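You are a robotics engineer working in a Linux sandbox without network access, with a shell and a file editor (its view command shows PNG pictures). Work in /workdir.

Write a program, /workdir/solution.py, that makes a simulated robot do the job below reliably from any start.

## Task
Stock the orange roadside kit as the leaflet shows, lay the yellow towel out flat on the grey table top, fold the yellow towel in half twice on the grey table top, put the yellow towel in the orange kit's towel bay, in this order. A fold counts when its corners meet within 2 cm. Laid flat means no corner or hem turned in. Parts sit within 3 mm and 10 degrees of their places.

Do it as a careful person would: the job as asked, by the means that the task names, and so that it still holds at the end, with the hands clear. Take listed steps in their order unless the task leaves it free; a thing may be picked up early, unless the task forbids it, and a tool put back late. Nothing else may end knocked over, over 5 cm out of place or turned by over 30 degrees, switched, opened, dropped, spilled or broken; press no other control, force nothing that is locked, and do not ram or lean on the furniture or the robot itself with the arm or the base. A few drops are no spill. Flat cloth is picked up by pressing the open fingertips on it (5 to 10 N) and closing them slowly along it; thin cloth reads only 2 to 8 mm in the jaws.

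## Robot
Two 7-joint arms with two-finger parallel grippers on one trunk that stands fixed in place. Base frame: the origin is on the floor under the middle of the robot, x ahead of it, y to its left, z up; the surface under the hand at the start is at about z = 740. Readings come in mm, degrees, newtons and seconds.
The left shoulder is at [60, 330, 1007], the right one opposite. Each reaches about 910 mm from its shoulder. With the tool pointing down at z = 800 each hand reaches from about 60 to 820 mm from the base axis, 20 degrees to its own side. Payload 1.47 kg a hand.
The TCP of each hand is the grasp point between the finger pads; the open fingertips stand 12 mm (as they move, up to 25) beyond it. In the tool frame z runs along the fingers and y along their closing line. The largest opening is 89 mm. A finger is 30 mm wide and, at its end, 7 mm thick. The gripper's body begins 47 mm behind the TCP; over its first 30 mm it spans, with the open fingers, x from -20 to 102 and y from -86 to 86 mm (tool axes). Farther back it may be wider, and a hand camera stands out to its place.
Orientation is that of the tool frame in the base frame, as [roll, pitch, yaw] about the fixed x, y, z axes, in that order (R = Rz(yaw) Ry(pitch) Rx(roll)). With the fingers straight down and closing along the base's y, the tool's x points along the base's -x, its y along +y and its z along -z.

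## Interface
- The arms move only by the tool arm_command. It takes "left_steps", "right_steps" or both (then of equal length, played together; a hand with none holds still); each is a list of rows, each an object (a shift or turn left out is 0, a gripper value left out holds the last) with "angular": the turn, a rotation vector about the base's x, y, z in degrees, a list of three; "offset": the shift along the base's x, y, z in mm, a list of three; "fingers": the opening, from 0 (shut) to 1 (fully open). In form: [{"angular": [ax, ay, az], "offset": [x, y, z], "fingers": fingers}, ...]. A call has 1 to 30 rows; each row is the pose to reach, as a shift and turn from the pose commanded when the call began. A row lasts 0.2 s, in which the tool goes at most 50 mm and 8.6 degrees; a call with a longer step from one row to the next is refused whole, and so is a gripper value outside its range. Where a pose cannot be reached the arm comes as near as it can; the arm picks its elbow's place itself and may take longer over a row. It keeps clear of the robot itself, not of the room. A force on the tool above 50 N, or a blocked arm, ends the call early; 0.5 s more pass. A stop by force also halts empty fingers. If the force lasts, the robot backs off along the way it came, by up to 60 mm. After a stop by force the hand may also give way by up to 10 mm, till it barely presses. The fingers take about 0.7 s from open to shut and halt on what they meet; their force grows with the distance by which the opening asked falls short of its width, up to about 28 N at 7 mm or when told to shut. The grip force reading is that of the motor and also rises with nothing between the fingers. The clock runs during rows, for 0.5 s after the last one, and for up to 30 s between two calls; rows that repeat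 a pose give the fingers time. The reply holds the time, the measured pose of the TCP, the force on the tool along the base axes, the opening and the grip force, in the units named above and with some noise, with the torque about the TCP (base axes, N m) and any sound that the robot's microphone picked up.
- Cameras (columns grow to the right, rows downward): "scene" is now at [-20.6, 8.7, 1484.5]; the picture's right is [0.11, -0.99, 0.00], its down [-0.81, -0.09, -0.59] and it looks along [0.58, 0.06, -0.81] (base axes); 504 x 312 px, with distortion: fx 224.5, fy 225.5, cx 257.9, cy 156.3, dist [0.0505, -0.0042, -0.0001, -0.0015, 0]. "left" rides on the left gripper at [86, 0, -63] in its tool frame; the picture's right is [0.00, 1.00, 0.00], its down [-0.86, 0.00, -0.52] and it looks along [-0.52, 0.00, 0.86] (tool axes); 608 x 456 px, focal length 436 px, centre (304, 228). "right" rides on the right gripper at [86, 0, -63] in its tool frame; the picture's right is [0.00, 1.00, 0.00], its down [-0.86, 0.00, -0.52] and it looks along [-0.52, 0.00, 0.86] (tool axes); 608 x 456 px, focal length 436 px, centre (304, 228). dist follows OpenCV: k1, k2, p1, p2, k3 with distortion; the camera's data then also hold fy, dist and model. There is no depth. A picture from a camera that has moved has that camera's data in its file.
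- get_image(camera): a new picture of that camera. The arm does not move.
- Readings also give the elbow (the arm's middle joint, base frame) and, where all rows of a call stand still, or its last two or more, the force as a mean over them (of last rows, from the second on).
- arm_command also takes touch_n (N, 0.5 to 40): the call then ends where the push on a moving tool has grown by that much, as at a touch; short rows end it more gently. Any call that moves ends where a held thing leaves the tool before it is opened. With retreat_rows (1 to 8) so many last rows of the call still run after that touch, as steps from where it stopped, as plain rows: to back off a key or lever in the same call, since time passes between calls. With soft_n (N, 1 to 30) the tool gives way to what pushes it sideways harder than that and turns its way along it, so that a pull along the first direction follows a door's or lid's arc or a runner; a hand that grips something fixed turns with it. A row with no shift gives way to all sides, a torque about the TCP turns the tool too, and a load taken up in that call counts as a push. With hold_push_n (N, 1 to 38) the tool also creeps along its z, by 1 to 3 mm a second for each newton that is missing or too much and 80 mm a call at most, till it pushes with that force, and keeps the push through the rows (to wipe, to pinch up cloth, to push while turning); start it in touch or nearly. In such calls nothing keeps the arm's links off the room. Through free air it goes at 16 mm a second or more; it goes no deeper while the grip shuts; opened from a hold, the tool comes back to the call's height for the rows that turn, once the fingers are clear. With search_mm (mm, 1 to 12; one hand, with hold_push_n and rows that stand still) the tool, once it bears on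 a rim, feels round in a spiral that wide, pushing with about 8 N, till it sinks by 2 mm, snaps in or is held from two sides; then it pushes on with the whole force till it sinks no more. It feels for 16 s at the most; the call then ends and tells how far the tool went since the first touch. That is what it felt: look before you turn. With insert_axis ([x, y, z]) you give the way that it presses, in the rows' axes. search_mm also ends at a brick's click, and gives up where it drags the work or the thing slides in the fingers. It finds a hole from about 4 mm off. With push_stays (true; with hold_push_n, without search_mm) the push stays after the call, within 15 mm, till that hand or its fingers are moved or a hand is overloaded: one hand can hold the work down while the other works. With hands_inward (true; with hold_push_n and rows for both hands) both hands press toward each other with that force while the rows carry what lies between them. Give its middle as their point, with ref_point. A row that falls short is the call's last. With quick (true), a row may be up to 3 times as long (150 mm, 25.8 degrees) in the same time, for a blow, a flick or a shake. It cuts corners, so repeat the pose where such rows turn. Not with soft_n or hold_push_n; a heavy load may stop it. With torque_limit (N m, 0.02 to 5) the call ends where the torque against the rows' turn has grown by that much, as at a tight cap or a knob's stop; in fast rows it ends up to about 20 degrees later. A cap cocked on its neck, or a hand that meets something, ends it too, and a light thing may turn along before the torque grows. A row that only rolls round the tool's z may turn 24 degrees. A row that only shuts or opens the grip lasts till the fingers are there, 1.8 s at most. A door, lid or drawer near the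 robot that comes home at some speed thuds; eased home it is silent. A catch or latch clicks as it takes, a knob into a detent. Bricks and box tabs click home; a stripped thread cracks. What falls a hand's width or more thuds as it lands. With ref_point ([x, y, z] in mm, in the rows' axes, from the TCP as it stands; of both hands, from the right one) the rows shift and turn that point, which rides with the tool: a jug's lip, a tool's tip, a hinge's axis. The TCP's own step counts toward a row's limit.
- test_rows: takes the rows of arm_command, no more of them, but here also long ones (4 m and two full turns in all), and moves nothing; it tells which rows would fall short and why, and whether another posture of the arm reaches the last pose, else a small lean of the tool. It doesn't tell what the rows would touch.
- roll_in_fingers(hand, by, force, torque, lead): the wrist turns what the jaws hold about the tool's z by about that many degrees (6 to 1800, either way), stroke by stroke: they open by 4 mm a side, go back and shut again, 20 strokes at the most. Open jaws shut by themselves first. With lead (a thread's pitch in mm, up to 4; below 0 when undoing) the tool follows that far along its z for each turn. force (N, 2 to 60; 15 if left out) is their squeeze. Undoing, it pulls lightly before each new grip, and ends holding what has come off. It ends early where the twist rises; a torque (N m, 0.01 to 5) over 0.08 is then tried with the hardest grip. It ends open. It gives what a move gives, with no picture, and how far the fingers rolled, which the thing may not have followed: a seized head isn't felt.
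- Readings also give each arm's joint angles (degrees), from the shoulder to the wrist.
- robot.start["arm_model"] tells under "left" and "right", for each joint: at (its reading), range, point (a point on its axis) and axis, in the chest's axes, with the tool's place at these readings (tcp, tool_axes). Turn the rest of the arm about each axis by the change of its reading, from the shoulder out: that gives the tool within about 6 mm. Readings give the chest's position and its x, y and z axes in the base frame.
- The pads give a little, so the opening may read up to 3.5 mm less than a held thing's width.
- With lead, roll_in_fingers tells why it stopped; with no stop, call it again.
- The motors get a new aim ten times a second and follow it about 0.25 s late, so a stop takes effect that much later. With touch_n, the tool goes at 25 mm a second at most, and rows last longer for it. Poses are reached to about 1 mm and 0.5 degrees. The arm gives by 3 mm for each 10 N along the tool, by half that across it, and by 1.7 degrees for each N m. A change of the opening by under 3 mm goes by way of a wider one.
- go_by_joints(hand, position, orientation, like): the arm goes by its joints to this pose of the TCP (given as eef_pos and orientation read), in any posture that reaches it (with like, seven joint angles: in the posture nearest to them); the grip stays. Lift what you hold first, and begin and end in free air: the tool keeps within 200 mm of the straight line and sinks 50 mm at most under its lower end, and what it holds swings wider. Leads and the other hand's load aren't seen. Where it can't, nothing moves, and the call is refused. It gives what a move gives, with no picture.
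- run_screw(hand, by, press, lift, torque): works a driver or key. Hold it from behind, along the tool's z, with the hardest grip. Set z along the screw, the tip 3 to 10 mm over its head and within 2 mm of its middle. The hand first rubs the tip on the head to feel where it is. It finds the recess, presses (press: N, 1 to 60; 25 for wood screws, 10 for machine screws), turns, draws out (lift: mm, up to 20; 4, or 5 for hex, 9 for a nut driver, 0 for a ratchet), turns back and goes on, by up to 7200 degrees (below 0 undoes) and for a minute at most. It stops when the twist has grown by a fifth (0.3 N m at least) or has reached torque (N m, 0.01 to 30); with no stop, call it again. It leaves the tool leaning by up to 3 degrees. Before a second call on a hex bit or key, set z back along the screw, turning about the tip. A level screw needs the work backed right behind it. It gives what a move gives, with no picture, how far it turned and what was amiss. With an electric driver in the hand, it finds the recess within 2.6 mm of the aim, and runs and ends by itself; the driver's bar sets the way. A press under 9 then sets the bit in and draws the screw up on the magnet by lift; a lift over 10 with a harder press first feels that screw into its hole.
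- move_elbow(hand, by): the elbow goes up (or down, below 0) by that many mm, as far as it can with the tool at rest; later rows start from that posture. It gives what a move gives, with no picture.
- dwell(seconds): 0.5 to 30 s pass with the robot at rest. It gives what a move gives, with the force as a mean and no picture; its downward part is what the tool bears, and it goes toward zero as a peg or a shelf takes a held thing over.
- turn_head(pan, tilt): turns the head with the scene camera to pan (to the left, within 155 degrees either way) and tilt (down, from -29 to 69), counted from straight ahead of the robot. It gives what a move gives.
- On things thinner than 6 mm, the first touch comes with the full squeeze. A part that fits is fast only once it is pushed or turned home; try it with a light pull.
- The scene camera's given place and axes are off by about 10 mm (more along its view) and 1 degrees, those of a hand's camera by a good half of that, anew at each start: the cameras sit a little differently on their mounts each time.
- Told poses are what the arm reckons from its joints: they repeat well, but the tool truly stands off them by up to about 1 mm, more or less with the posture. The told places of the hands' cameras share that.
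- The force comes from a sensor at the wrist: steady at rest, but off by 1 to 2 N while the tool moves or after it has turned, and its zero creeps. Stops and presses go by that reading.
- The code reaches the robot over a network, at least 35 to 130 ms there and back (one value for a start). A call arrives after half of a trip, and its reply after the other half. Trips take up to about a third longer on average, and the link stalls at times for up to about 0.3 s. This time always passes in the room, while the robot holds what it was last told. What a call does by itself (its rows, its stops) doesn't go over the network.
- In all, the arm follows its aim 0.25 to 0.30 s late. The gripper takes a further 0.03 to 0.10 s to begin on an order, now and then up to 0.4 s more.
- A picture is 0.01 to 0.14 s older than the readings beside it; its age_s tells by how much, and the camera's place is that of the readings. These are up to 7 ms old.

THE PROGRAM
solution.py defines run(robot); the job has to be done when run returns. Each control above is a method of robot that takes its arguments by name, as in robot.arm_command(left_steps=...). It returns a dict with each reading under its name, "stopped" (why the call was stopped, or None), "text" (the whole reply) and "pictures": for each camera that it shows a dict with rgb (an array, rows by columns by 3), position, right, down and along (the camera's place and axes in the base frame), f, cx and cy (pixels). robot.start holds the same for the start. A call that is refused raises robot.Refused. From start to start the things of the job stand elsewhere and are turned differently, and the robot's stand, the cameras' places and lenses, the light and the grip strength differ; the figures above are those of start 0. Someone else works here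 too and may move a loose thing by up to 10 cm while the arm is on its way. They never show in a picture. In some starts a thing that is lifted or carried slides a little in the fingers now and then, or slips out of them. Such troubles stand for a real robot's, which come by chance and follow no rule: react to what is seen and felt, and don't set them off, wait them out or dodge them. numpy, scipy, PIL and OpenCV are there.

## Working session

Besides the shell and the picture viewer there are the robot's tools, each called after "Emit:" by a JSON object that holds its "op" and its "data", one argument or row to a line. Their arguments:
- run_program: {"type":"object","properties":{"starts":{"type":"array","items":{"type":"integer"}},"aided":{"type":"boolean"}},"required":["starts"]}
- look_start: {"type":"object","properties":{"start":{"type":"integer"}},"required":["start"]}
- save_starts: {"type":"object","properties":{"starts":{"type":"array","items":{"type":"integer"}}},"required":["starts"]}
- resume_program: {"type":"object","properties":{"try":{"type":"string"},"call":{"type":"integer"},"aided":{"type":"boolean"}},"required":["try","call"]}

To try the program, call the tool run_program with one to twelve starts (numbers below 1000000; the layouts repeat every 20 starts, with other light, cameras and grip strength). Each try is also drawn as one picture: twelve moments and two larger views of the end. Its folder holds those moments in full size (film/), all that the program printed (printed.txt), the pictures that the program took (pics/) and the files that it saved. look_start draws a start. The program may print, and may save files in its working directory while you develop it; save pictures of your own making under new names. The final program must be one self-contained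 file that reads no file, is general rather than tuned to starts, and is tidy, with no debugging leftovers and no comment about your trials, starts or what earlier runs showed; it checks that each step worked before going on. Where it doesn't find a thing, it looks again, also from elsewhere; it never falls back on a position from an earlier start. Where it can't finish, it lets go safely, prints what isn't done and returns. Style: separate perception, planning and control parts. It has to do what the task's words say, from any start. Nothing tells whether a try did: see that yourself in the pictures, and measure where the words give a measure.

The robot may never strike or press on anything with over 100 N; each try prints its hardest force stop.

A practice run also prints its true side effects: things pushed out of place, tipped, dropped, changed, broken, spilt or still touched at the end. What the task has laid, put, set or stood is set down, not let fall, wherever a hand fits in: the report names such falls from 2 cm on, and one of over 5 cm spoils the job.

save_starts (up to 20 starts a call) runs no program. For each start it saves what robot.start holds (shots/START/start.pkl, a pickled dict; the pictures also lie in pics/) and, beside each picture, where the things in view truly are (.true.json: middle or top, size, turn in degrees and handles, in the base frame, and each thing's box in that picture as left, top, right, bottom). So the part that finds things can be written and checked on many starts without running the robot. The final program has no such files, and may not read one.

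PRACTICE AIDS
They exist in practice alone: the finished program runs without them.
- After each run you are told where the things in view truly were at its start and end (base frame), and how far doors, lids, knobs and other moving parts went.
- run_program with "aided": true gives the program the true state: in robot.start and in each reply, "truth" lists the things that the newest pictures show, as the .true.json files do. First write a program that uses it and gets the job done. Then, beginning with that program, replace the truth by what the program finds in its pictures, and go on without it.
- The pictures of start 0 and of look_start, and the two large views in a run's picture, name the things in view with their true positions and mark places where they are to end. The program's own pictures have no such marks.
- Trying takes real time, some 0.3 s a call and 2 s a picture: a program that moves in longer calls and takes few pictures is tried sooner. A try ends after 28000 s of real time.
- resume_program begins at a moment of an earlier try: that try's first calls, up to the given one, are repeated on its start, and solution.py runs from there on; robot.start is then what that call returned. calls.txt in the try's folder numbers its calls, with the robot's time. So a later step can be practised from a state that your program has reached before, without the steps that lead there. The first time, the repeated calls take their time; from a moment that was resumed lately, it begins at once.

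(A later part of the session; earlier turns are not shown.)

View /tmp/m.png

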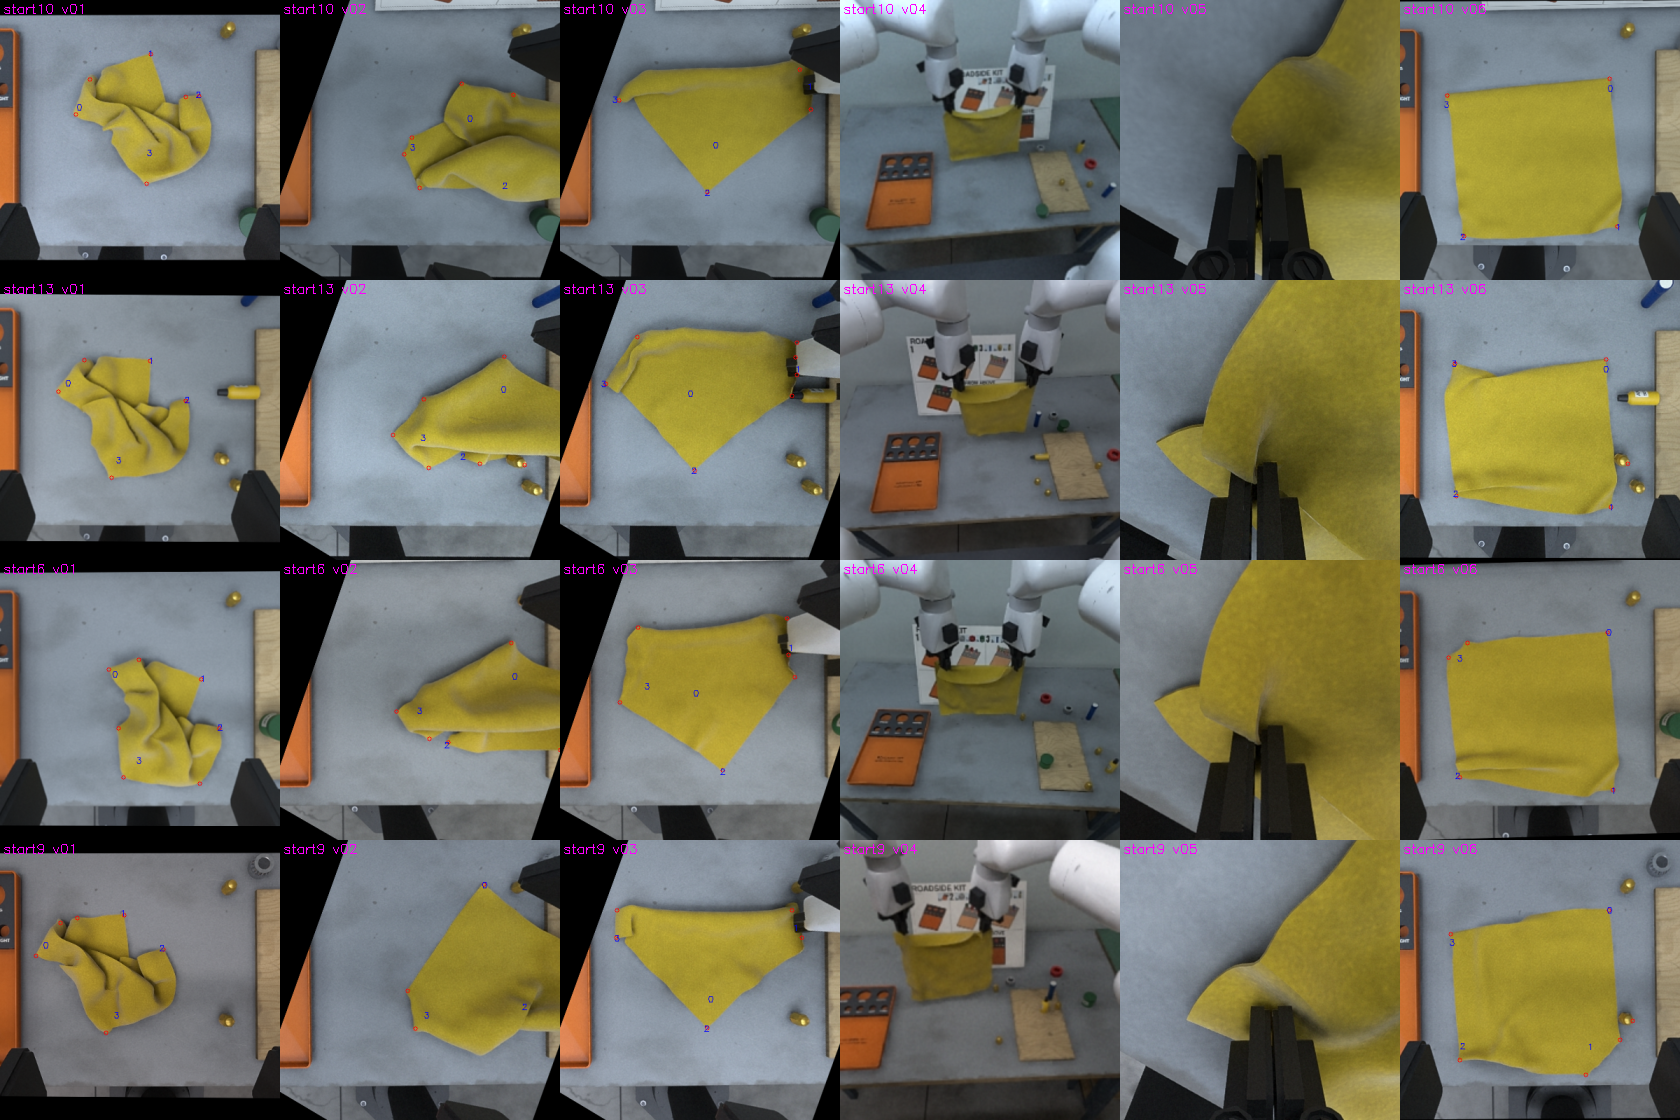

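```bash
cd /workdir && ls -la . src dev runs && wc -l src/*.py dev/*.py
```

```text
.:
total 68
drwxr-xr-x  8 agent agent  4096 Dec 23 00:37 .
drwxr-xr-x 22 root  root   4096 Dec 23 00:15 ..
drwxr-xr-x  2 agent agent  4096 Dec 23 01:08 dev
drwxr-xr-x  2 agent agent  4096 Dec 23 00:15 pics
drwxr-xr-x 25 agent agent  4096 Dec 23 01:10 runs
drwxr-xr-x 22 agent agent  4096 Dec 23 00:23 shots
-rw-r--r--  1 agent agent 30008 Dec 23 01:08 solution.py
drwxr-xr-x  2 agent agent  4096 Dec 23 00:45 src
drwxr-xr-x  3 agent agent  4096 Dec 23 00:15 start0

dev:
total 48
drwxr-xr-x 2 agent agent 4096 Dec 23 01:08 .
drwxr-xr-x 8 agent agent 4096 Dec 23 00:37 ..
-rw-r--r-- 1 agent agent 3682 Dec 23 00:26 base0.py
-rw-r--r-- 1 agent agent 1813 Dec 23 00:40 cal004.pkl
-rw-r--r-- 1 agent agent 1417 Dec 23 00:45 e1.py
-rw-r--r-- 1 agent agent 1448 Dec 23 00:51 e2.py
-rw-r--r-- 1 agent agent 1818 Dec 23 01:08 e3.py
-rw-r--r-- 1 agent agent 3086 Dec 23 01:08 exp.py
-rw-r--r-- 1 agent agent  182 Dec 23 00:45 mkexp.sh
-rw-r--r-- 1 agent agent  910 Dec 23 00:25 mont.py
-rw-r--r-- 1 agent agent 1918 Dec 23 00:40 spy.py
-rw-r--r-- 1 agent agent  361 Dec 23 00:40 tmpconst.py

runs:
total 100
drwxr-xr-x 25 agent agent 4096 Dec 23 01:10 .
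drwxr-xr-x  8 agent agent 4096 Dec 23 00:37 ..
drwxr-xr-x  4 agent agent 4096 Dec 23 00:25 002_start0
drwxr-xr-x  4 agent agent 4096 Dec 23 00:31 003_start0
drwxr-xr-x  4 agent agent 4096 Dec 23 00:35 004_start10
drwxr-xr-x  4 agent agent 4096 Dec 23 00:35 004_start11
drwxr-xr-x  4 agent agent 4096 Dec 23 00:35 004_start12
drwxr-xr-x  4 agent agent 4096 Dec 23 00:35 004_start13
drwxr-xr-x  4 agent agent 4096 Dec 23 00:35 004_start15
drwxr-xr-x  4 agent agent 4096 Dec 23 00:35 004_start17
drwxr-xr-x  4 agent agent 4096 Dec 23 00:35 004_start18
drwxr-xr-x  4 agent agent 4096 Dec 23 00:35 004_start3
drwxr-xr-x  4 agent agent 4096 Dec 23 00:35 004_start5
drwxr-xr-x  4 agent agent 4096 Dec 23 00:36 004_start7
drwxr-xr-x  4 agent agent 4096 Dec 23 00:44 005_start0
drwxr-xr-x  4 agent agent 4096 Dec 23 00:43 005_start1
drwxr-xr-x  4 agent agent 4096 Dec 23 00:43 005_start6
drwxr-xr-x  4 agent agent 4096 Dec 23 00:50 006_start10
drwxr-xr-x  4 agent agent 4096 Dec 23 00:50 006_start6
drwxr-xr-x  4 agent agent 4096 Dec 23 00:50 006_start9
drwxr-xr-x  4 agent agent 4096 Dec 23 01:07 007_start9
drwxr-xr-x  4 agent agent 4096 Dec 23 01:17 008_start10
drwxr-xr-x  4 agent agent 4096 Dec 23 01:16 008_start13
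drwxr-xr-x  4 agent agent 4096 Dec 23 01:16 008_start6
drwxr-xr-x  4 agent agent 4096 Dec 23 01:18 008_start9

src:
total 40
drwxr-xr-x 2 agent agent 4096 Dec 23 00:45 .
drwxr-xr-x 8 agent agent 4096 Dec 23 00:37 ..
-rw-r--r-- 1 agent agent 2862 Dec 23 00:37 a_head.py
-rw-r--r-- 1 agent agent 8300 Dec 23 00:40 b_camera.py
-rw-r--r-- 1 agent agent 3242 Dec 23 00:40 d_towelsee.py
-rw-r--r-- 1 agent agent 3003 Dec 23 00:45 e_reach.py
-rw-r--r-- 1 agent agent 5779 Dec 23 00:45 g_rig.py
  111 src/a_head.py
  179 src/b_camera.py
   84 src/d_towelsee.py
   76 src/e_reach.py
  115 src/g_rig.py
   59 dev/base0.py
   22 dev/e1.py
   21 dev/e2.py
   31 dev/e3.py
   46 dev/exp.py
   14 dev/mont.py
   27 dev/spy.py
    7 dev/tmpconst.py
  792 total
```

```bash
cd /workdir && cat src/a_head.py src/b_camera.py
```

```text
"""Stock the roadside kit, then spread, fold and stow the towel.

The file has four parts: geometry, perception (pictures to poses), planning
(poses to hand poses, no robot calls) and control (robot calls and the job).
Lengths are in mm, angles in degrees, forces in N, all in the base frame.
"""
import itertools
import math
from dataclasses import dataclass, field, replace

import cv2
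import numpy as np
from scipy import ndimage, optimize
from scipy.spatial.transform import Rotation

TABLE_Z = 740.0
HANDS = ("left", "right")
UP = np.array([0.0, 0.0, 1.0])


# =============================================================================
# Geometry
# =============================================================================

def norm(v):
    return float(np.linalg.norm(v))


def unit(v):
    v = np.asarray(v, float)
    return v / max(norm(v), 1e-9)


def wrap(angle, period=360.0):
    return (angle + period / 2) % period - period / 2


def heading(v):
    return math.degrees(math.atan2(v[1], v[0]))


def along(angle):
    return np.array([math.cos(math.radians(angle)), math.sin(math.radians(angle))])


def across(v):
    return np.array([-v[1], v[0]])


def at_height(xy, z):
    return np.array([xy[0], xy[1], z], float)


def angle_between(a, b):
    return math.degrees(math.acos(np.clip(unit(a) @ unit(b), -1, 1)))


def turn(rotvec):
    return Rotation.from_rotvec(np.array(rotvec, float), degrees=True).as_matrix()


def rotvec_of(matrix):
    return Rotation.from_matrix(matrix).as_rotvec(degrees=True)


def turn_onto(a, b):
    """The shortest rotation that takes direction a to direction b."""
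    axis = np.cross(a, b)
    if norm(axis) < 1e-9:
        axis = np.cross(a, [1.0, 0.3, 0.1])
    return turn(unit(axis) * angle_between(a, b))


def rectangle(centre, yaw, length, width):
    u = along(yaw)
    return np.array([centre + u * i * length / 2 + across(u) * j * width / 2
                     for i, j in ((-1, -1), (1, -1), (1, 1), (-1, 1))])


def outside_by(polygon, xy):
    """Distance from a polygon's outline, negative inside."""
    return -cv2.pointPolygonTest(np.float32(polygon), (float(xy[0]), float(xy[1])), True)


@dataclass(frozen=True)
class Pose:
    p: np.ndarray
    R: np.ndarray

    def shifted(self, offset):
        return Pose(self.p + offset, self.R)

    def raised(self, z):
        return Pose(at_height(self.p, z), self.R)

    def apply(self, points):
        return np.asarray(points, float) @ self.R.T + self.p

    def local(self, points):
        return (np.asarray(points, float) - self.p) @ self.R


def tool_axes(yaw, tilt=0.0):
    """Fingers down with the camera on the side `yaw`; `tilt` swings the fingers to that side."""
    return turn([0, 0, yaw]) @ turn([0, -tilt, 0]) @ np.diag([1.0, -1.0, -1.0])


def tool_yaw(R):
    return math.degrees(math.atan2(R[0, 1], -R[1, 1]))


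# =============================================================================
# Perception: cameras
# =============================================================================

class Lens:
    """The error of a camera's mount: a shift and a turn in its own axes."""

    def __init__(self, error=(0.0,) * 6):
        self.error = np.array(error, float)


class View:
    """A picture with the corrected pose of its camera."""

    def __init__(self, picture, lens, on_hand=True):
        self.rgb = np.ascontiguousarray(picture["rgb"], np.uint8)
        self.told = Pose(np.array(picture["position"], float), Rotation.from_matrix(
            np.column_stack([picture[k] for k in ("right", "down", "along")])).as_matrix())
        self.focal = np.array([picture["f"], picture.get("fy", picture["f"])], float)
        self.centre = np.array([picture["cx"], picture["cy"]], float)
        self.radial = np.array(picture.get("dist", (0.0, 0.0)), float)[:2]
        self.clear = self._not_fingers() if on_hand else np.ones(self.rgb.shape[:2], bool)
        self.correct(lens.error)
        self.light, self.red, self.yellow = self._colours()

    def correct(self, error):
        self.pose = Pose(self.told.apply(error[:3]), self.told.R @ turn(error[3:]))

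    def _not_fingers(self):
        """Everything but the dark open fingers in the picture's lower corners."""
        rows, cols = self.rgb.shape[:2]
        dark = cv2.GaussianBlur(self.rgb, (0, 0), 1.5).max(axis=2) < 75
        dark[:int(0.62 * rows)] = False
        dark[:, int(0.3 * cols):int(0.7 * cols)] = False
        labels, _ = ndimage.label(dark)
        fingers = np.isin(labels, np.setdiff1d(labels[-1], 0))
        return cv2.dilate(np.uint8(fingers), np.ones((11, 11), np.uint8)) == 0

    def _colours(self):
        """Log brightness, log(R/G) and log(G/B), the last two counted from the prevailing grey."""
        r, g, b = np.moveaxis(np.log(cv2.GaussianBlur(np.float32(self.rgb), (0, 0), 0.7) + 8), -1, 0)
        red, yellow = r - g, g - b
        grey = self.clear & (g > 4) & (np.abs(red + 0.05) < 0.35) & (np.abs(yellow + 0.08) < 0.22)
        if grey.any():
            red, yellow = red - np.median(red[grey]), yellow - np.median(yellow[grey])
        return (r + g + b) / 3, red, yellow

    def _bulge(self, xy):
        r2 = np.minimum((xy ** 2).sum(axis=-1, keepdims=True), 4.0)
        return 1 + self.radial[0] * r2 + self.radial[1] * r2 ** 2

    def project(self, points):
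        local = self.pose.local(points)
        xy = local[..., :2] / np.maximum(local[..., 2:], 1.0)
        return xy * self._bulge(xy) * self.focal + self.centre

    def rays(self, pixels):
        bent = (np.asarray(pixels, float) - self.centre) / self.focal
        xy = bent
        for _ in range(5 if self.radial.any() else 0):
            xy = bent / self._bulge(xy)
        rays = np.concatenate([xy, np.ones_like(xy[..., :1])], axis=-1) @ self.pose.R.T
        return rays / np.linalg.norm(rays, axis=-1, keepdims=True)

    def on_plane(self, pixels, z):
        rays = self.rays(pixels)
        return self.pose.p + rays * (z - self.pose.p[2]) / np.minimum(rays[..., 2:], -0.02)

    def shows(self, points, margin=4):
        u, v = np.rint(np.moveaxis(self.project(points), -1, 0)).astype(int)
        rows, cols = self.clear.shape
        inside = (u >= margin) & (u < cols - margin) & (v >= margin) & (v < rows - margin)
        return inside & self.clear[np.clip(v, 0, rows - 1), np.clip(u, 0, cols - 1)]

    def mm_per_pixel(self, point):
        return float(self.pose.local(point)[2] / self.focal[0])


class Plan:
    """A level grid onto which pictures are resampled; columns run along x, rows along y."""

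    def __init__(self, centre, half, z, step=1.0):
        self.origin = np.array(centre[:2], float) - half
        self.step, self.z = step, z
        ticks = np.arange(0, 2 * half, step)
        x, y = np.meshgrid(ticks + self.origin[0], ticks + self.origin[1])
        self.points = np.dstack([x, y, np.full_like(x, z)])

    def sample(self, view, image):
        return cv2.remap(image, np.float32(view.project(self.points)), None, cv2.INTER_LINEAR)

    def seen(self, view):
        return view.shows(self.points, 2)

    def to_world(self, cells):
        return np.asarray(cells, float) * self.step + self.origin

    def to_cells(self, xy):
        return (np.asarray(xy, float)[..., :2] - self.origin) / self.step

    def polygon(self, outline):
        mask = np.zeros(self.points.shape[:2], np.uint8)
        return cv2.fillPoly(mask, [np.int32(np.rint(self.to_cells(outline)))], 1) > 0


def peak_offset(before, peak, after):
    """Where a parabola through three samples has its top, from the middle one."""
    return 0.5 * (before - after) / np.minimum(before - 2 * peak + after, -1e-9)


def track_marks(views, centre, z, reach):
    """Pixels of marks on a level surface in each view: marks x views x 2, NaN where unseen."""
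    plan, half = Plan(centre, 300, z, 0.8), 12
    images, usable = [], []
    for view in views:
        image = np.log(plan.sample(view, np.float32(view.rgb)) + 20)
        images.append(cv2.GaussianBlur(image, (0, 0), 1.3) - cv2.GaussianBlur(image, (0, 0), 7))
        usable.append(cv2.erode(np.uint8(plan.seen(view)), np.ones((41, 41), np.uint8)))
    span = half + int(reach / plan.step)
    shared = np.zeros_like(usable[0])
    shared[span:-span, span:-span] = (sum(usable) >= 3)[span:-span, span:-span]
    tracks = []
    for source, source_usable in zip(images, usable):
        marks = cv2.goodFeaturesToTrack(source[..., 0].copy(), 60, 0.002, 14, mask=shared & source_usable, blockSize=9)
        for u, v in ([] if marks is None else np.int32(marks[:, 0]).tolist()):
            patch = source[v - half:v + half + 1, u - half:u + half + 1]
            track = np.full((len(views), 2), np.nan)
            for k, view in enumerate(views):
                score = cv2.matchTemplate(images[k][v - span:v + span + 1, u - span:u + span + 1], patch,
                                          cv2.TM_CCOEFF_NORMED)
                j, i = np.unravel_index(score.argmax(), score.shape)
                if usable[k][v, u] and score[j, i] > 0.8 and 0 < min(i, j) and max(i, j) < len(score) - 1:
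                    cell = (u + i + half - span + peak_offset(*score[j, i - 1:i + 2]),
                            v + j + half - span + peak_offset(*score[j - 1:j + 2, i]))
                    track[k] = view.project(at_height(plan.to_world(cell), z))
            if np.isfinite(track[:, 0]).sum() >= 3:
                tracks.append(track)
                cv2.circle(shared, (u, v), 10, 0, -1)
    return np.array(tracks).reshape(-1, len(views), 2)


def triangulate(views, tracks):
    """The points that the tracks show, and their pixel errors in each view."""
    seen = np.isfinite(tracks[..., 0])
    pixels = np.nan_to_num(tracks)
    normal, right_side = 0.0, 0.0
    for k, view in enumerate(views):
        rays = view.rays(pixels[:, k])
        off_ray = (np.eye(3) - rays[:, :, None] * rays[:, None, :]) * seen[:, k, None, None]
        normal, right_side = normal + off_ray, right_side + off_ray @ view.pose.p
    points = np.linalg.solve(normal + 1e-9 * np.eye(3), right_side[..., None])[..., 0]
    errors = np.stack([view.project(points) for view in views], axis=1) - pixels
    return points, errors * seen[..., None]


def calibrate(lens, views, centre, z):
    """Fit the mount error so that the views agree on a textured surface at height z."""
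    def misfit(error):
        for view in views:
            view.correct(error)
        points, errors = triangulate(views, tracks)
        return np.r_[errors.ravel(), 0.4 * (points[:, 2] - z), error[:3] / 20, error[3:] / 2]

    error = lens.error
    for reach, scales in ((28, (3.0, 1.0)), (8, (1.0, 0.5))):
        tracks = track_marks(views, centre, z, reach)
        if len(tracks) < 12:
            return False
        for scale in scales:
            error = optimize.least_squares(misfit, error, loss="cauchy", f_scale=scale).x
        misfit(error)
    points, errors = triangulate(views, tracks)
    agreeing = (np.abs(errors).max(axis=(1, 2)) < 1.5) & (np.abs(points[:, 2] - z) < 5)
    if agreeing.sum() < 12:
        return False
    lens.error = error
    return True
```

```bash
cd /workdir && cat src/d_towelsee.py src/e_reach.py src/g_rig.py
```

```text
# =============================================================================
# Perception: the towel
# =============================================================================

CLOTH_Z = TABLE_Z + 2


@dataclass
class Corner:
    """A corner of an outline: its tip, the directions of its edges and how far they run straight."""
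    tip: np.ndarray
    edges: np.ndarray
    runs: np.ndarray
    bluntness: float

    @property
    def angle(self):
        return angle_between(*self.edges)

    @property
    def inward(self):
        return unit(self.edges.sum(axis=0))


def towel_mask(view):
    yellow = (view.yellow > 0.52) & (view.red > -0.05) & (view.red < 0.36) & view.clear
    yellow = cv2.morphologyEx(np.uint8(yellow), cv2.MORPH_CLOSE, np.ones((5, 5), np.uint8))
    return ndimage.binary_fill_holes(yellow)


def resample(outline, step=2.0):
    closed = np.vstack([outline, outline[:1]])
    run = np.r_[0, np.cumsum(np.linalg.norm(np.diff(closed, axis=0), axis=1))]
    ticks = np.arange(0, run[-1], step)
    return np.column_stack([np.interp(ticks, run, closed[:, k]) for k in (0, 1)])


def towel_outline(view, z=CLOTH_Z):
    contours, _ = cv2.findContours(np.uint8(towel_mask(view)), cv2.RETR_EXTERNAL, cv2.CHAIN_APPROX_NONE)
    if not contours:
        return None
    pixels = ndimage.gaussian_filter1d(np.float64(max(contours, key=cv2.contourArea)[:, 0]), 1.0, axis=0, mode="wrap")
    return resample(view.on_plane(pixels, z)[:, :2])


def fit_line(points):
    """A point on the line through the points, and its direction from first to last."""
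    middle = points.mean(axis=0)
    direction = np.linalg.svd(points - middle, full_matrices=False)[2][0]
    return middle, direction * np.sign(direction @ (points[-1] - points[0]) + 1e-9)


def crossing(line, other):
    (p, u), (q, v) = line, other
    return p + u * ((q - p) @ across(v)) / (u @ across(v) + 1e-9)


def outline_corners(outline):
    """The convex corners of an outline that is sampled every 2 mm."""
    count = len(outline)
    back, ahead = np.roll(outline, 9, axis=0) - outline, np.roll(outline, -9, axis=0) - outline
    sharpness = (back * ahead).sum(axis=1) / (np.linalg.norm(back, axis=1) * np.linalg.norm(ahead, axis=1) + 1e-9)
    corners = []
    for i in np.flatnonzero((sharpness == ndimage.maximum_filter1d(sharpness, 15, mode="wrap")) & (sharpness > -0.75)):
        if outside_by(outline, outline[i] + (back[i] + ahead[i]) / 2) > 0:
            continue
        sides = [outline[(i + way * np.arange(3, min(170, count // 2))) % count] for way in (-1, 1)]
        lines = [fit_line(side[:12]) for side in sides]
        runs = []
        for side in sides:
            length = 6
            while length < len(side):
                chord = across(unit(side[length] - side[0]))
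                if np.abs((side[:length] - side[0]) @ chord).max() > 1.2 + 0.05 * length:
                    break
                length += 1
            runs.append(2.0 * (length + 2))
        tip = crossing(*lines)
        bluntness = norm(tip - outline[i])
        corners.append(Corner(tip if bluntness < 4 else outline[i], np.array([line[1] for line in lines]),
                              np.array(runs), bluntness))
    return corners


# =============================================================================
# Planning: reach
# =============================================================================

FULL_OPENING = 89.0
SIDE = {"left": 1.0, "right": -1.0}
OTHER = {"left": "right", "right": "left"}
SHOULDER = {hand: np.array([60.0, 330.0 * side, 1007.0]) for hand, side in SIDE.items()}
UPPER_ARM, FOREARM, FOREARM_DROOP = 297.7, 351.2, 12.75
WRIST_BEHIND, WRIST_ASIDE = 247.0, 76.0
CAMERA_PLACE = np.array([86.0, 0.0, -63.0])
CAMERA_SIGHT = unit([-0.517, 0.0, 0.856])


def azimuth(hand, p):
    return heading(np.asarray(p)[:2] - SHOULDER[hand][:2])


@dataclass
class Posture:
    """An elbow-up arm: how much farther it could stretch, and how far its wrist is bent."""
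    elbow: np.ndarray
    wrist: np.ndarray
    slack: float
    bend: float

    @property
    def span(self):
        return UPPER_ARM + FOREARM - self.slack


def posture(hand, pose):
    shoulder, pointing = SHOULDER[hand], pose.R[:, 2]
    flange = pose.p - WRIST_BEHIND * pointing
    outward = at_height(along(azimuth(hand, flange)), 0)
    aside = natural = unit(np.cross(pointing, np.cross(UP, outward)))
    for _ in range(4):
        wrist = flange - WRIST_ASIDE * aside
        span = norm(wrist - shoulder)
        cosine = (span ** 2 + FOREARM ** 2 - UPPER_ARM ** 2) / (2 * span * FOREARM)
        slope = math.degrees(math.asin((wrist - shoulder)[2] / span) - math.acos(np.clip(cosine, -1, 1)))
        outward = at_height(along(azimuth(hand, wrist)), 0)
        forearm = along(slope - FOREARM_DROOP) @ [outward, UP]
        sideways = forearm - pointing * (forearm @ pointing)
        way = 1.0 if sideways @ natural > -0.3 * norm(sideways) else -1.0
        aside = unit(way * sideways + 0.1 * natural)
    elbow = wrist - FOREARM * (along(slope) @ [outward, UP])
    return Posture(elbow, wrist, UPPER_ARM + FOREARM - span, way * angle_between(forearm, pointing))


def easy_joints(hand, pose):
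    """Rough joint angles of the elbow-up posture for a pose."""
    arm = posture(hand, pose)
    swing = azimuth(hand, arm.wrist)
    upper = arm.elbow - SHOULDER[hand]
    lean = math.degrees(math.atan2(upper[:2] @ along(swing), upper[2]))
    return [-SIDE[hand] * swing, lean - 10, 0.0, angle_between(upper, arm.wrist - arm.elbow) + 23, 0.0,
            arm.bend, SIDE[hand] * wrap(tool_yaw(pose.R) - swing)]


def leaned(hand, pose, slack=25.0):
    """The pose with the fingers swung outward just as far as the arm's length asks."""
    axis = np.cross(at_height(along(azimuth(hand, pose.p)), 0), UP)
    for lean in range(0, 65, 4):
        trial = Pose(pose.p, turn(axis * lean) @ pose.R)
        if posture(hand, trial).slack > slack:
            break
    return trial


def viewing(point, yaw, tilt, distance):
    """The tool pose whose camera has the point in the middle of its picture."""
    axes = tool_axes(yaw, tilt)
    return Pose(np.asarray(point, float) - axes @ (CAMERA_SIGHT * distance + CAMERA_PLACE), axes)


# =============================================================================
# Control: the robot
# =============================================================================

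class Trouble(Exception):
    """A step did not work; the message says which."""


class Rig:
    """The robot's controls in terms of poses, with the last readings."""

    def __init__(self, robot):
        self.robot = robot
        self.reading = robot.start
        self.aim = {hand: self.pose(hand) for hand in HANDS}
        self.lens = {camera: Lens() for camera in HANDS + ("scene",)}
        self.roll_sign = {}
        for hand in HANDS:
            model = robot.start["arm_model"][hand]
            self.roll_sign[hand] = -np.sign(np.dot(model["axis"][6], self.aim[hand].R[:, 2]))

    def pose(self, hand):
        axes = Rotation.from_euler("xyz", self.reading[hand + "_orientation"], degrees=True)
        return Pose(np.array(self.reading[hand + "_eef_pos"], float), axes.as_matrix())

    def width(self, hand):
        return self.reading[hand + "_width"]

    def force(self, hand):
        return np.array(self.reading[hand + "_contact_force"], float)

    def joints(self, hand):
        return np.array(self.reading[hand + "_joint angles"], float)

    def picture(self, camera):
        reply = self.robot.get_image(camera=camera)
        return View(reply["pictures"][camera], self.lens[camera], camera in HANDS)

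    def rows(self, hand, path):
        aim = self.aim[hand]
        return [{"offset": (pose.p - aim.p).tolist(), "angular": rotvec_of(pose.R @ aim.R.T).tolist()}
                for pose in path]

    def play(self, paths, openings=None, **options):
        """Run pose lists of equal length, with one opening (mm) a row; gives the reason of a stop."""
        for first in range(0, len(next(iter(paths.values()))), 30):
            chunks = {hand: path[first:first + 30] for hand, path in paths.items()}
            steps = {hand + "_steps": self.rows(hand, chunk) for hand, chunk in chunks.items()}
            for rows in steps.values():
                for row, opening in zip(rows, [] if openings is None else openings[first:]):
                    row["fingers"] = float(np.clip(opening / FULL_OPENING, 0, 1))
            self.reading = self.robot.arm_command(**steps, **options)
            stopped = self.reading["stopped"] or next((key for key in self.reading if "out of reach" in key), None)
            for hand, chunk in chunks.items():
                as_asked = not stopped and "hold_push_n" not in options and self.is_at(hand, chunk[-1])
                self.aim[hand] = chunk[-1] if as_asked else self.pose(hand)
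            if stopped:
                return stopped
        return None

    def is_at(self, hand, pose, within=6.0):
        now = self.pose(hand)
        return norm(now.p - pose.p) < within and norm(rotvec_of(now.R @ pose.R.T)) < within / 2

    def _yaw_change(self, hand, start, goal, roll):
        """The way round that keeps the last joint near its middle, and that joint's angle after it."""
        swing = wrap(azimuth(hand, goal.p) - azimuth(hand, start.p))
        change = wrap(tool_yaw(goal.R) - tool_yaw(start.R))
        if abs(roll + change - swing) > 195:
            change -= 360 * np.sign(roll + change - swing)
        return change, roll + change - swing

    def glide(self, goals, speed=45.0, spin=8.0, opening=None, rest=0, **options):
        """Move on straight legs through each hand's pose or poses, at mm and degrees a row."""
        legs = {hand: goal if isinstance(goal, list) else [goal] for hand, goal in goals.items()}
        paths = {hand: [] for hand in goals}
        rolls = {hand: self.roll_sign[hand] * self.joints(hand)[6] for hand in goals}
        for ends in zip(*legs.values()):
            moves, count = {}, 1
            for hand, end in zip(legs, ends):
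                start = paths[hand][-1] if paths[hand] else self.aim[hand]
                yaw, rolls[hand] = self._yaw_change(hand, start, end, rolls[hand])
                lean = rotvec_of(turn([0, 0, -yaw]) @ end.R @ start.R.T)
                moves[hand] = start, end.p - start.p, yaw, lean
                count = max(count, math.ceil(max(norm(end.p - start.p) / speed, norm(lean + UP * yaw) / spin)))
            for hand, (start, shift, yaw, lean) in moves.items():
                paths[hand] += [Pose(start.p + shift * t, turn(UP * yaw * t) @ turn(lean * t) @ start.R)
                                for t in np.arange(1, count + 1) / count]
        paths = {hand: path + path[-1:] * rest for hand, path in paths.items()}
        if speed > 49 or spin > 8.4:
            options["quick"] = True
        count = len(next(iter(paths.values())))
        return self.play(paths, None if opening is None else [opening] * count, **options)

    def shift(self, hand, offset, **options):
        return self.glide({hand: self.aim[hand].shifted(offset)}, **options)

    def fingers(self, hands, openings, **options):
        return self.play({hand: [self.aim[hand]] * len(openings) for hand in hands}, list(openings), **options)

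    def rest(self, seconds=0.5):
        self.reading = self.robot.dwell(seconds=seconds)

    def repose(self, hand, pose):
        """Go by the joints to a pose, with the elbow up and the wrist mid-range; tells if that was possible."""
        angles = Rotation.from_matrix(pose.R).as_euler("xyz", degrees=True)
        try:
            self.reading = self.robot.go_by_joints(hand=hand, position=pose.p.tolist(),
                                                   orientation=angles.tolist(), like=easy_joints(hand, pose))
        except self.robot.Refused:
            return False
        self.aim[hand] = pose if self.is_at(hand, pose) else self.pose(hand)
        return True
```

```bash
cd /workdir && cat dev/spy.py dev/exp.py dev/e3.py dev/mkexp.sh dev/mont.py
```

```text
import time as _time, pickle as _pickle, builtins as _bi
np.set_printoptions(precision=1,suppress=True,linewidth=200)
_LOG=open('log.txt','w')
def print(*a): _bi.print(*a,file=_LOG,flush=True)
class Spy:
    "logs every robot call to log.txt; hides truth from the program"
    def __init__(s,robot):
        s.r=robot; s.start=dict(robot.start); s.Refused=robot.Refused; s.n=0; s.t0=_time.time(); s.truth=robot.start.get('truth'); s.last=s.start
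        if 'left_eef_pos' not in s.start: s.start=dict(s.dwell(seconds=0.5))
        if 'arm_model' not in s.start:
            s.start['arm_model']={h:{'axis':[(Rotation.from_euler('xyz',s.start[h+'_orientation'],degrees=True).as_matrix()[:,2]*g).tolist()]*7} for h,g in(('left',-1),('right',1))}
    def thing(s,name): return next((t for t in s.truth or [] if t['name'].endswith(name)),None)
    def __getattr__(s,name):
        def call(**k):
            s.n+=1
            try: r=getattr(s.r,name)(**k)
            except s.Refused as e: print('  #',s.n,name,'REFUSED',e); raise
            s.truth=r.get('truth',s.truth)
            hs=[h for h in HANDS if h+'_steps' in k or k.get('hand')==h or name=='dwell']
            if 'time_s' in r:
                s.last=r
                ex={a:v for a,v in r.items() if not a.startswith(('left_','right_','left j','right j','chest','head','truth','pict','text','time','stopped'))}
                print('  #',s.n,name[:3],r['time_s'],int(_time.time()-s.t0),*[f"{h[0]} p{r[h+'_eef_pos']} F{r[h+'_contact_force']} w{r[h+'_width']} j{[int(x) for x in r[h+'_joint angles']]}".replace(', ',',') for h in hs],*[f'{a}={v}' for a,v in k.items() if a in('touch_n','hold_push_n','search_mm','soft_n')],(r['stopped'] or '')[:110],ex or '')
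            else: print('  #',s.n,name,k.get('camera',r['text'][:150]))
            return r
        return call
def save(name,img): cv2.imwrite(name+'.png',np.ascontiguousarray(img[...,::-1]))
def pinch(rig,goals,op,force=7,n=9,tries=3):
    "goals hand->(xy,yaw,inward)"
    for t in range(tries):
        rig.glide({h:leaned(h,Pose(at_height(g[0]+g[2]*6*t,830 if t==0 else 785),tool_axes(g[1])),5) for h,g in goals.items()},speed=70,spin=16,opening=op+6*t)
        rig.glide({h:rig.aim[h].raised(768) for h in goals},speed=30)
        rig.fingers(goals,[op+6*t]*2+list(np.linspace(op+6*t,0,n+1)[1:])+[0],hold_push_n=force)
        rig.glide({h:rig.aim[h].raised(790) for h in goals},speed=15)
        print('PINCH',op,force,n,t,{h:rig.width(h) for h in goals})
        goals={h:g for h,g in goals.items() if rig.width(h)<1}
        if not goals: return True
    return False
def both(rig,f,**k): return rig.glide({h:f(h,SIDE[h]) for h in HANDS},**k)
def near(hand,xy,yaw,period=180,pref=None):
    pref=azimuth(hand,xy) if pref is None else pref
    return pref+wrap(yaw-pref,period)
def setup(robot):
    S=Spy(robot); rig=Rig(S)
    tray=np.array(S.thing('tray')['centre']); 
    for h,g in(('left',1),('right',-1)): rig.repose(h,Pose(np.array([420,380*g,1050.]),tool_axes(0)))
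    rig.picture('scene'); bo=np.array(S.thing('board')['centre']); f=tray+[100,0,5]
    V={h:[] for h in HANDS}
    for yaw,tilt,d in((0,20,340),(-60,0,260),(0,0,240),(70,20,280)):
        rig.glide({'left':viewing(f,yaw,tilt,d),'right':viewing(bo,-yaw,tilt,d)},speed=70,spin=16,rest=2)
        for h in HANDS: V[h].append(rig.picture(h))
    print(calibrate(rig.lens['left'],V['left'],f,755),calibrate(rig.lens['right'],V['right'],bo,749),[rig.lens[h].error for h in HANDS])
    _pickle.dump({h:[dict(rgb=v.rgb,position=v.told.p,right=v.told.R[:,0],down=v.told.R[:,1],along=v.told.R[:,2],f=v.focal[0],cx=304,cy=228) for v in V[h]] for h in HANDS},open('cal.pkl','wb'))
    return S,rig,np.array([tray[0]-20,tray[1]-320])
CNT=[0]
def look(S,rig,h,c,yaw=0,tilt=31,d=430):
    rig.glide({h:viewing(at_height(c,740),yaw,tilt,d)},speed=70,spin=16,opening=89,rest=1); v=rig.picture(h); o=towel_outline(v); cs=outline_corners(o)
    plan=Plan(c,250,742,1.25); im=plan.sample(v,v.rgb)
    for k in cs:
        p=tuple(np.int32(plan.to_cells(k.tip)).tolist()); cv2.circle(im,p,3,(255,0,0),1); print('corner',k.tip,round(k.angle),k.runs,round(k.bluntness,1))
    t=S.thing('towel'); print('TOWEL',t['own_corners'],t['lies_open'],t['top_z'])
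    im=np.ascontiguousarray(im.transpose(1,0,2)[::-1,::-1])
    for i,k in enumerate(t['own_corners']):
        q=399-plan.to_cells(v.on_plane(v.project(k),742))[::-1]; cv2.putText(im,str(i),(int(q[0])-3,int(q[1])+4),0,0.4,(0,0,255),1)
    CNT[0]+=1; save(f'v{CNT[0]:02d}',im); return cs,np.array(t['own_corners'])
def snap(rig,h):
    CNT[0]+=1; v=rig.picture(h); save(f'v{CNT[0]:02d}',v.rgb[56:,104:504] if h!='scene' else cv2.resize(v.rgb[0:240,135:375],(400,400)))
def nearest(cs,p): return min(cs,key=lambda k:norm(k.tip-p[:2]))

def park(rig,h):
    p=Pose(np.array([430,400*SIDE[h],1030.]),tool_axes(0))
    rig.glide({h:[rig.aim[h].raised(max(rig.aim[h].p[2],880)),p]},speed=70,spin=16); j=rig.joints(h)
    if abs(j[2])>45 or abs(j[4])>60: rig.repose(h,p)
def run(robot):
    S,rig,W=setup(robot)
    op,ins=46,34
    park(rig,'left')
    cs,T=look(S,rig,'right',W,0)
    k=nearest(cs,T[1]); p=k.tip+k.inward*ins
    A='right' if k.inward[1]>0 else 'left'; B=OTHER[A]; g=SIDE[A]
    pinch(rig,{A:(p,heading(k.inward)+90*g,k.inward)},op)
    R=tool_axes(0)
    rig.glide({A:[rig.aim[A].raised(950),leaned(A,Pose(at_height(W+[-20,-110*g],1170),R))]},speed=40,rest=2)
    rig.glide({A:[Pose(at_height(W+[-20,230*g],850),R)]},speed=25)
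    cs,T=look(S,rig,B,W+[0,-20*g],-70*g,15)
    k=nearest(cs,T[3]); j=int(np.argmax(k.edges[:,0])); e=k.edges[j]; n=across(e)*np.sign(across(e)@k.inward)
    p=k.tip+e*52+n*15
    pinch(rig,{B:(p,near(B,p,heading(e)+90,pref=0),n*0.3)},op)
    both(rig,lambda h,s:Pose(at_height(W+[-120,130*s],1020),R),speed=30)
    both(rig,lambda h,s:rig.aim[h].shifted([0,60*s,0]),speed=4,touch_n=2)
    both(rig,lambda h,s:[rig.aim[h].shifted([0,-s*3,-30]),rig.aim[h].shifted([215,-s*3,-245])],speed=25)
    rig.fingers([B],[45]); rig.shift(B,[0,-30*g,150])
    cs,T=look(S,rig,B,W+[0,-20*g],-70*g,15)
    k=max(cs,key=lambda k:k.runs.min()-3*abs(k.angle-90)); p=k.tip+k.inward*ins
    pinch(rig,{B:(p,heading(k.inward)-90*g,k.inward)},op)
    both(rig,lambda h,s:[rig.aim[h].raised(850),leaned(h,Pose(at_height(W+[115,105*s],1050),tool_axes(45*s)))],speed=30)
    both(rig,lambda h,s:rig.aim[h].shifted([0,45*s,0]),speed=3,touch_n=2); snap(rig,'scene')
    print('SPAN',norm(rig.pose('left').p-rig.pose('right').p),S.thing('towel')['own_corners'])
    both(rig,lambda h,s:[rig.aim[h].shifted([0,-s*2,-40]),Pose(rig.aim[h].p+[-245,-s*2,-278],tool_axes(45*s))],speed=25)
    snap(rig,'left')
    rig.fingers(HANDS,[46]); both(rig,lambda h,s:rig.aim[h].shifted([0,0,80]))
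    park(rig,'right')
    cs,T=look(S,rig,'left',W,0,31,480)
    print('RESUME',S.n)
cat src/a_head.py src/b_camera.py src/d_towelsee.py src/e_reach.py src/g_rig.py dev/spy.py dev/exp.py $1 > solution.py; python3 -c "import ast;ast.parse(open('solution.py').read())"
import sys,cv2,numpy as np,argparse
a=argparse.ArgumentParser(); a.add_argument('f',nargs='+'); a.add_argument('-c',type=int,default=3); a.add_argument('-s',type=float,default=1); a.add_argument('-r',action='store_true'); a.add_argument('-o',default='/tmp/m.png')
a=a.parse_args()
ims=[]
for f in a.f:
    im=cv2.imread(f)
    if a.r and 'scene' not in f: im=im[::-1,::-1].copy()
    if a.s!=1: im=cv2.resize(im,None,fx=a.s,fy=a.s,interpolation=cv2.INTER_AREA if a.s<1 else cv2.INTER_CUBIC)
    p=f.split('/')
    cv2.putText(im,(p[1].split('_')[-1]+' ' if p[0]=='runs' else '')+p[-1][:-4],(3,13),0,0.45,(255,0,255),1); ims.append(im)
h=max(i.shape[0] for i in ims); w=max(i.shape[1] for i in ims)
ims=[cv2.copyMakeBorder(i,0,h-i.shape[0],0,w-i.shape[1],0) for i in ims]
while len(ims)%a.c: ims.append(np.zeros_like(ims[0]))
cv2.imwrite(a.o,np.vstack([np.hstack(ims[k:k+a.c]) for k in range(0,len(ims),a.c)]))
```

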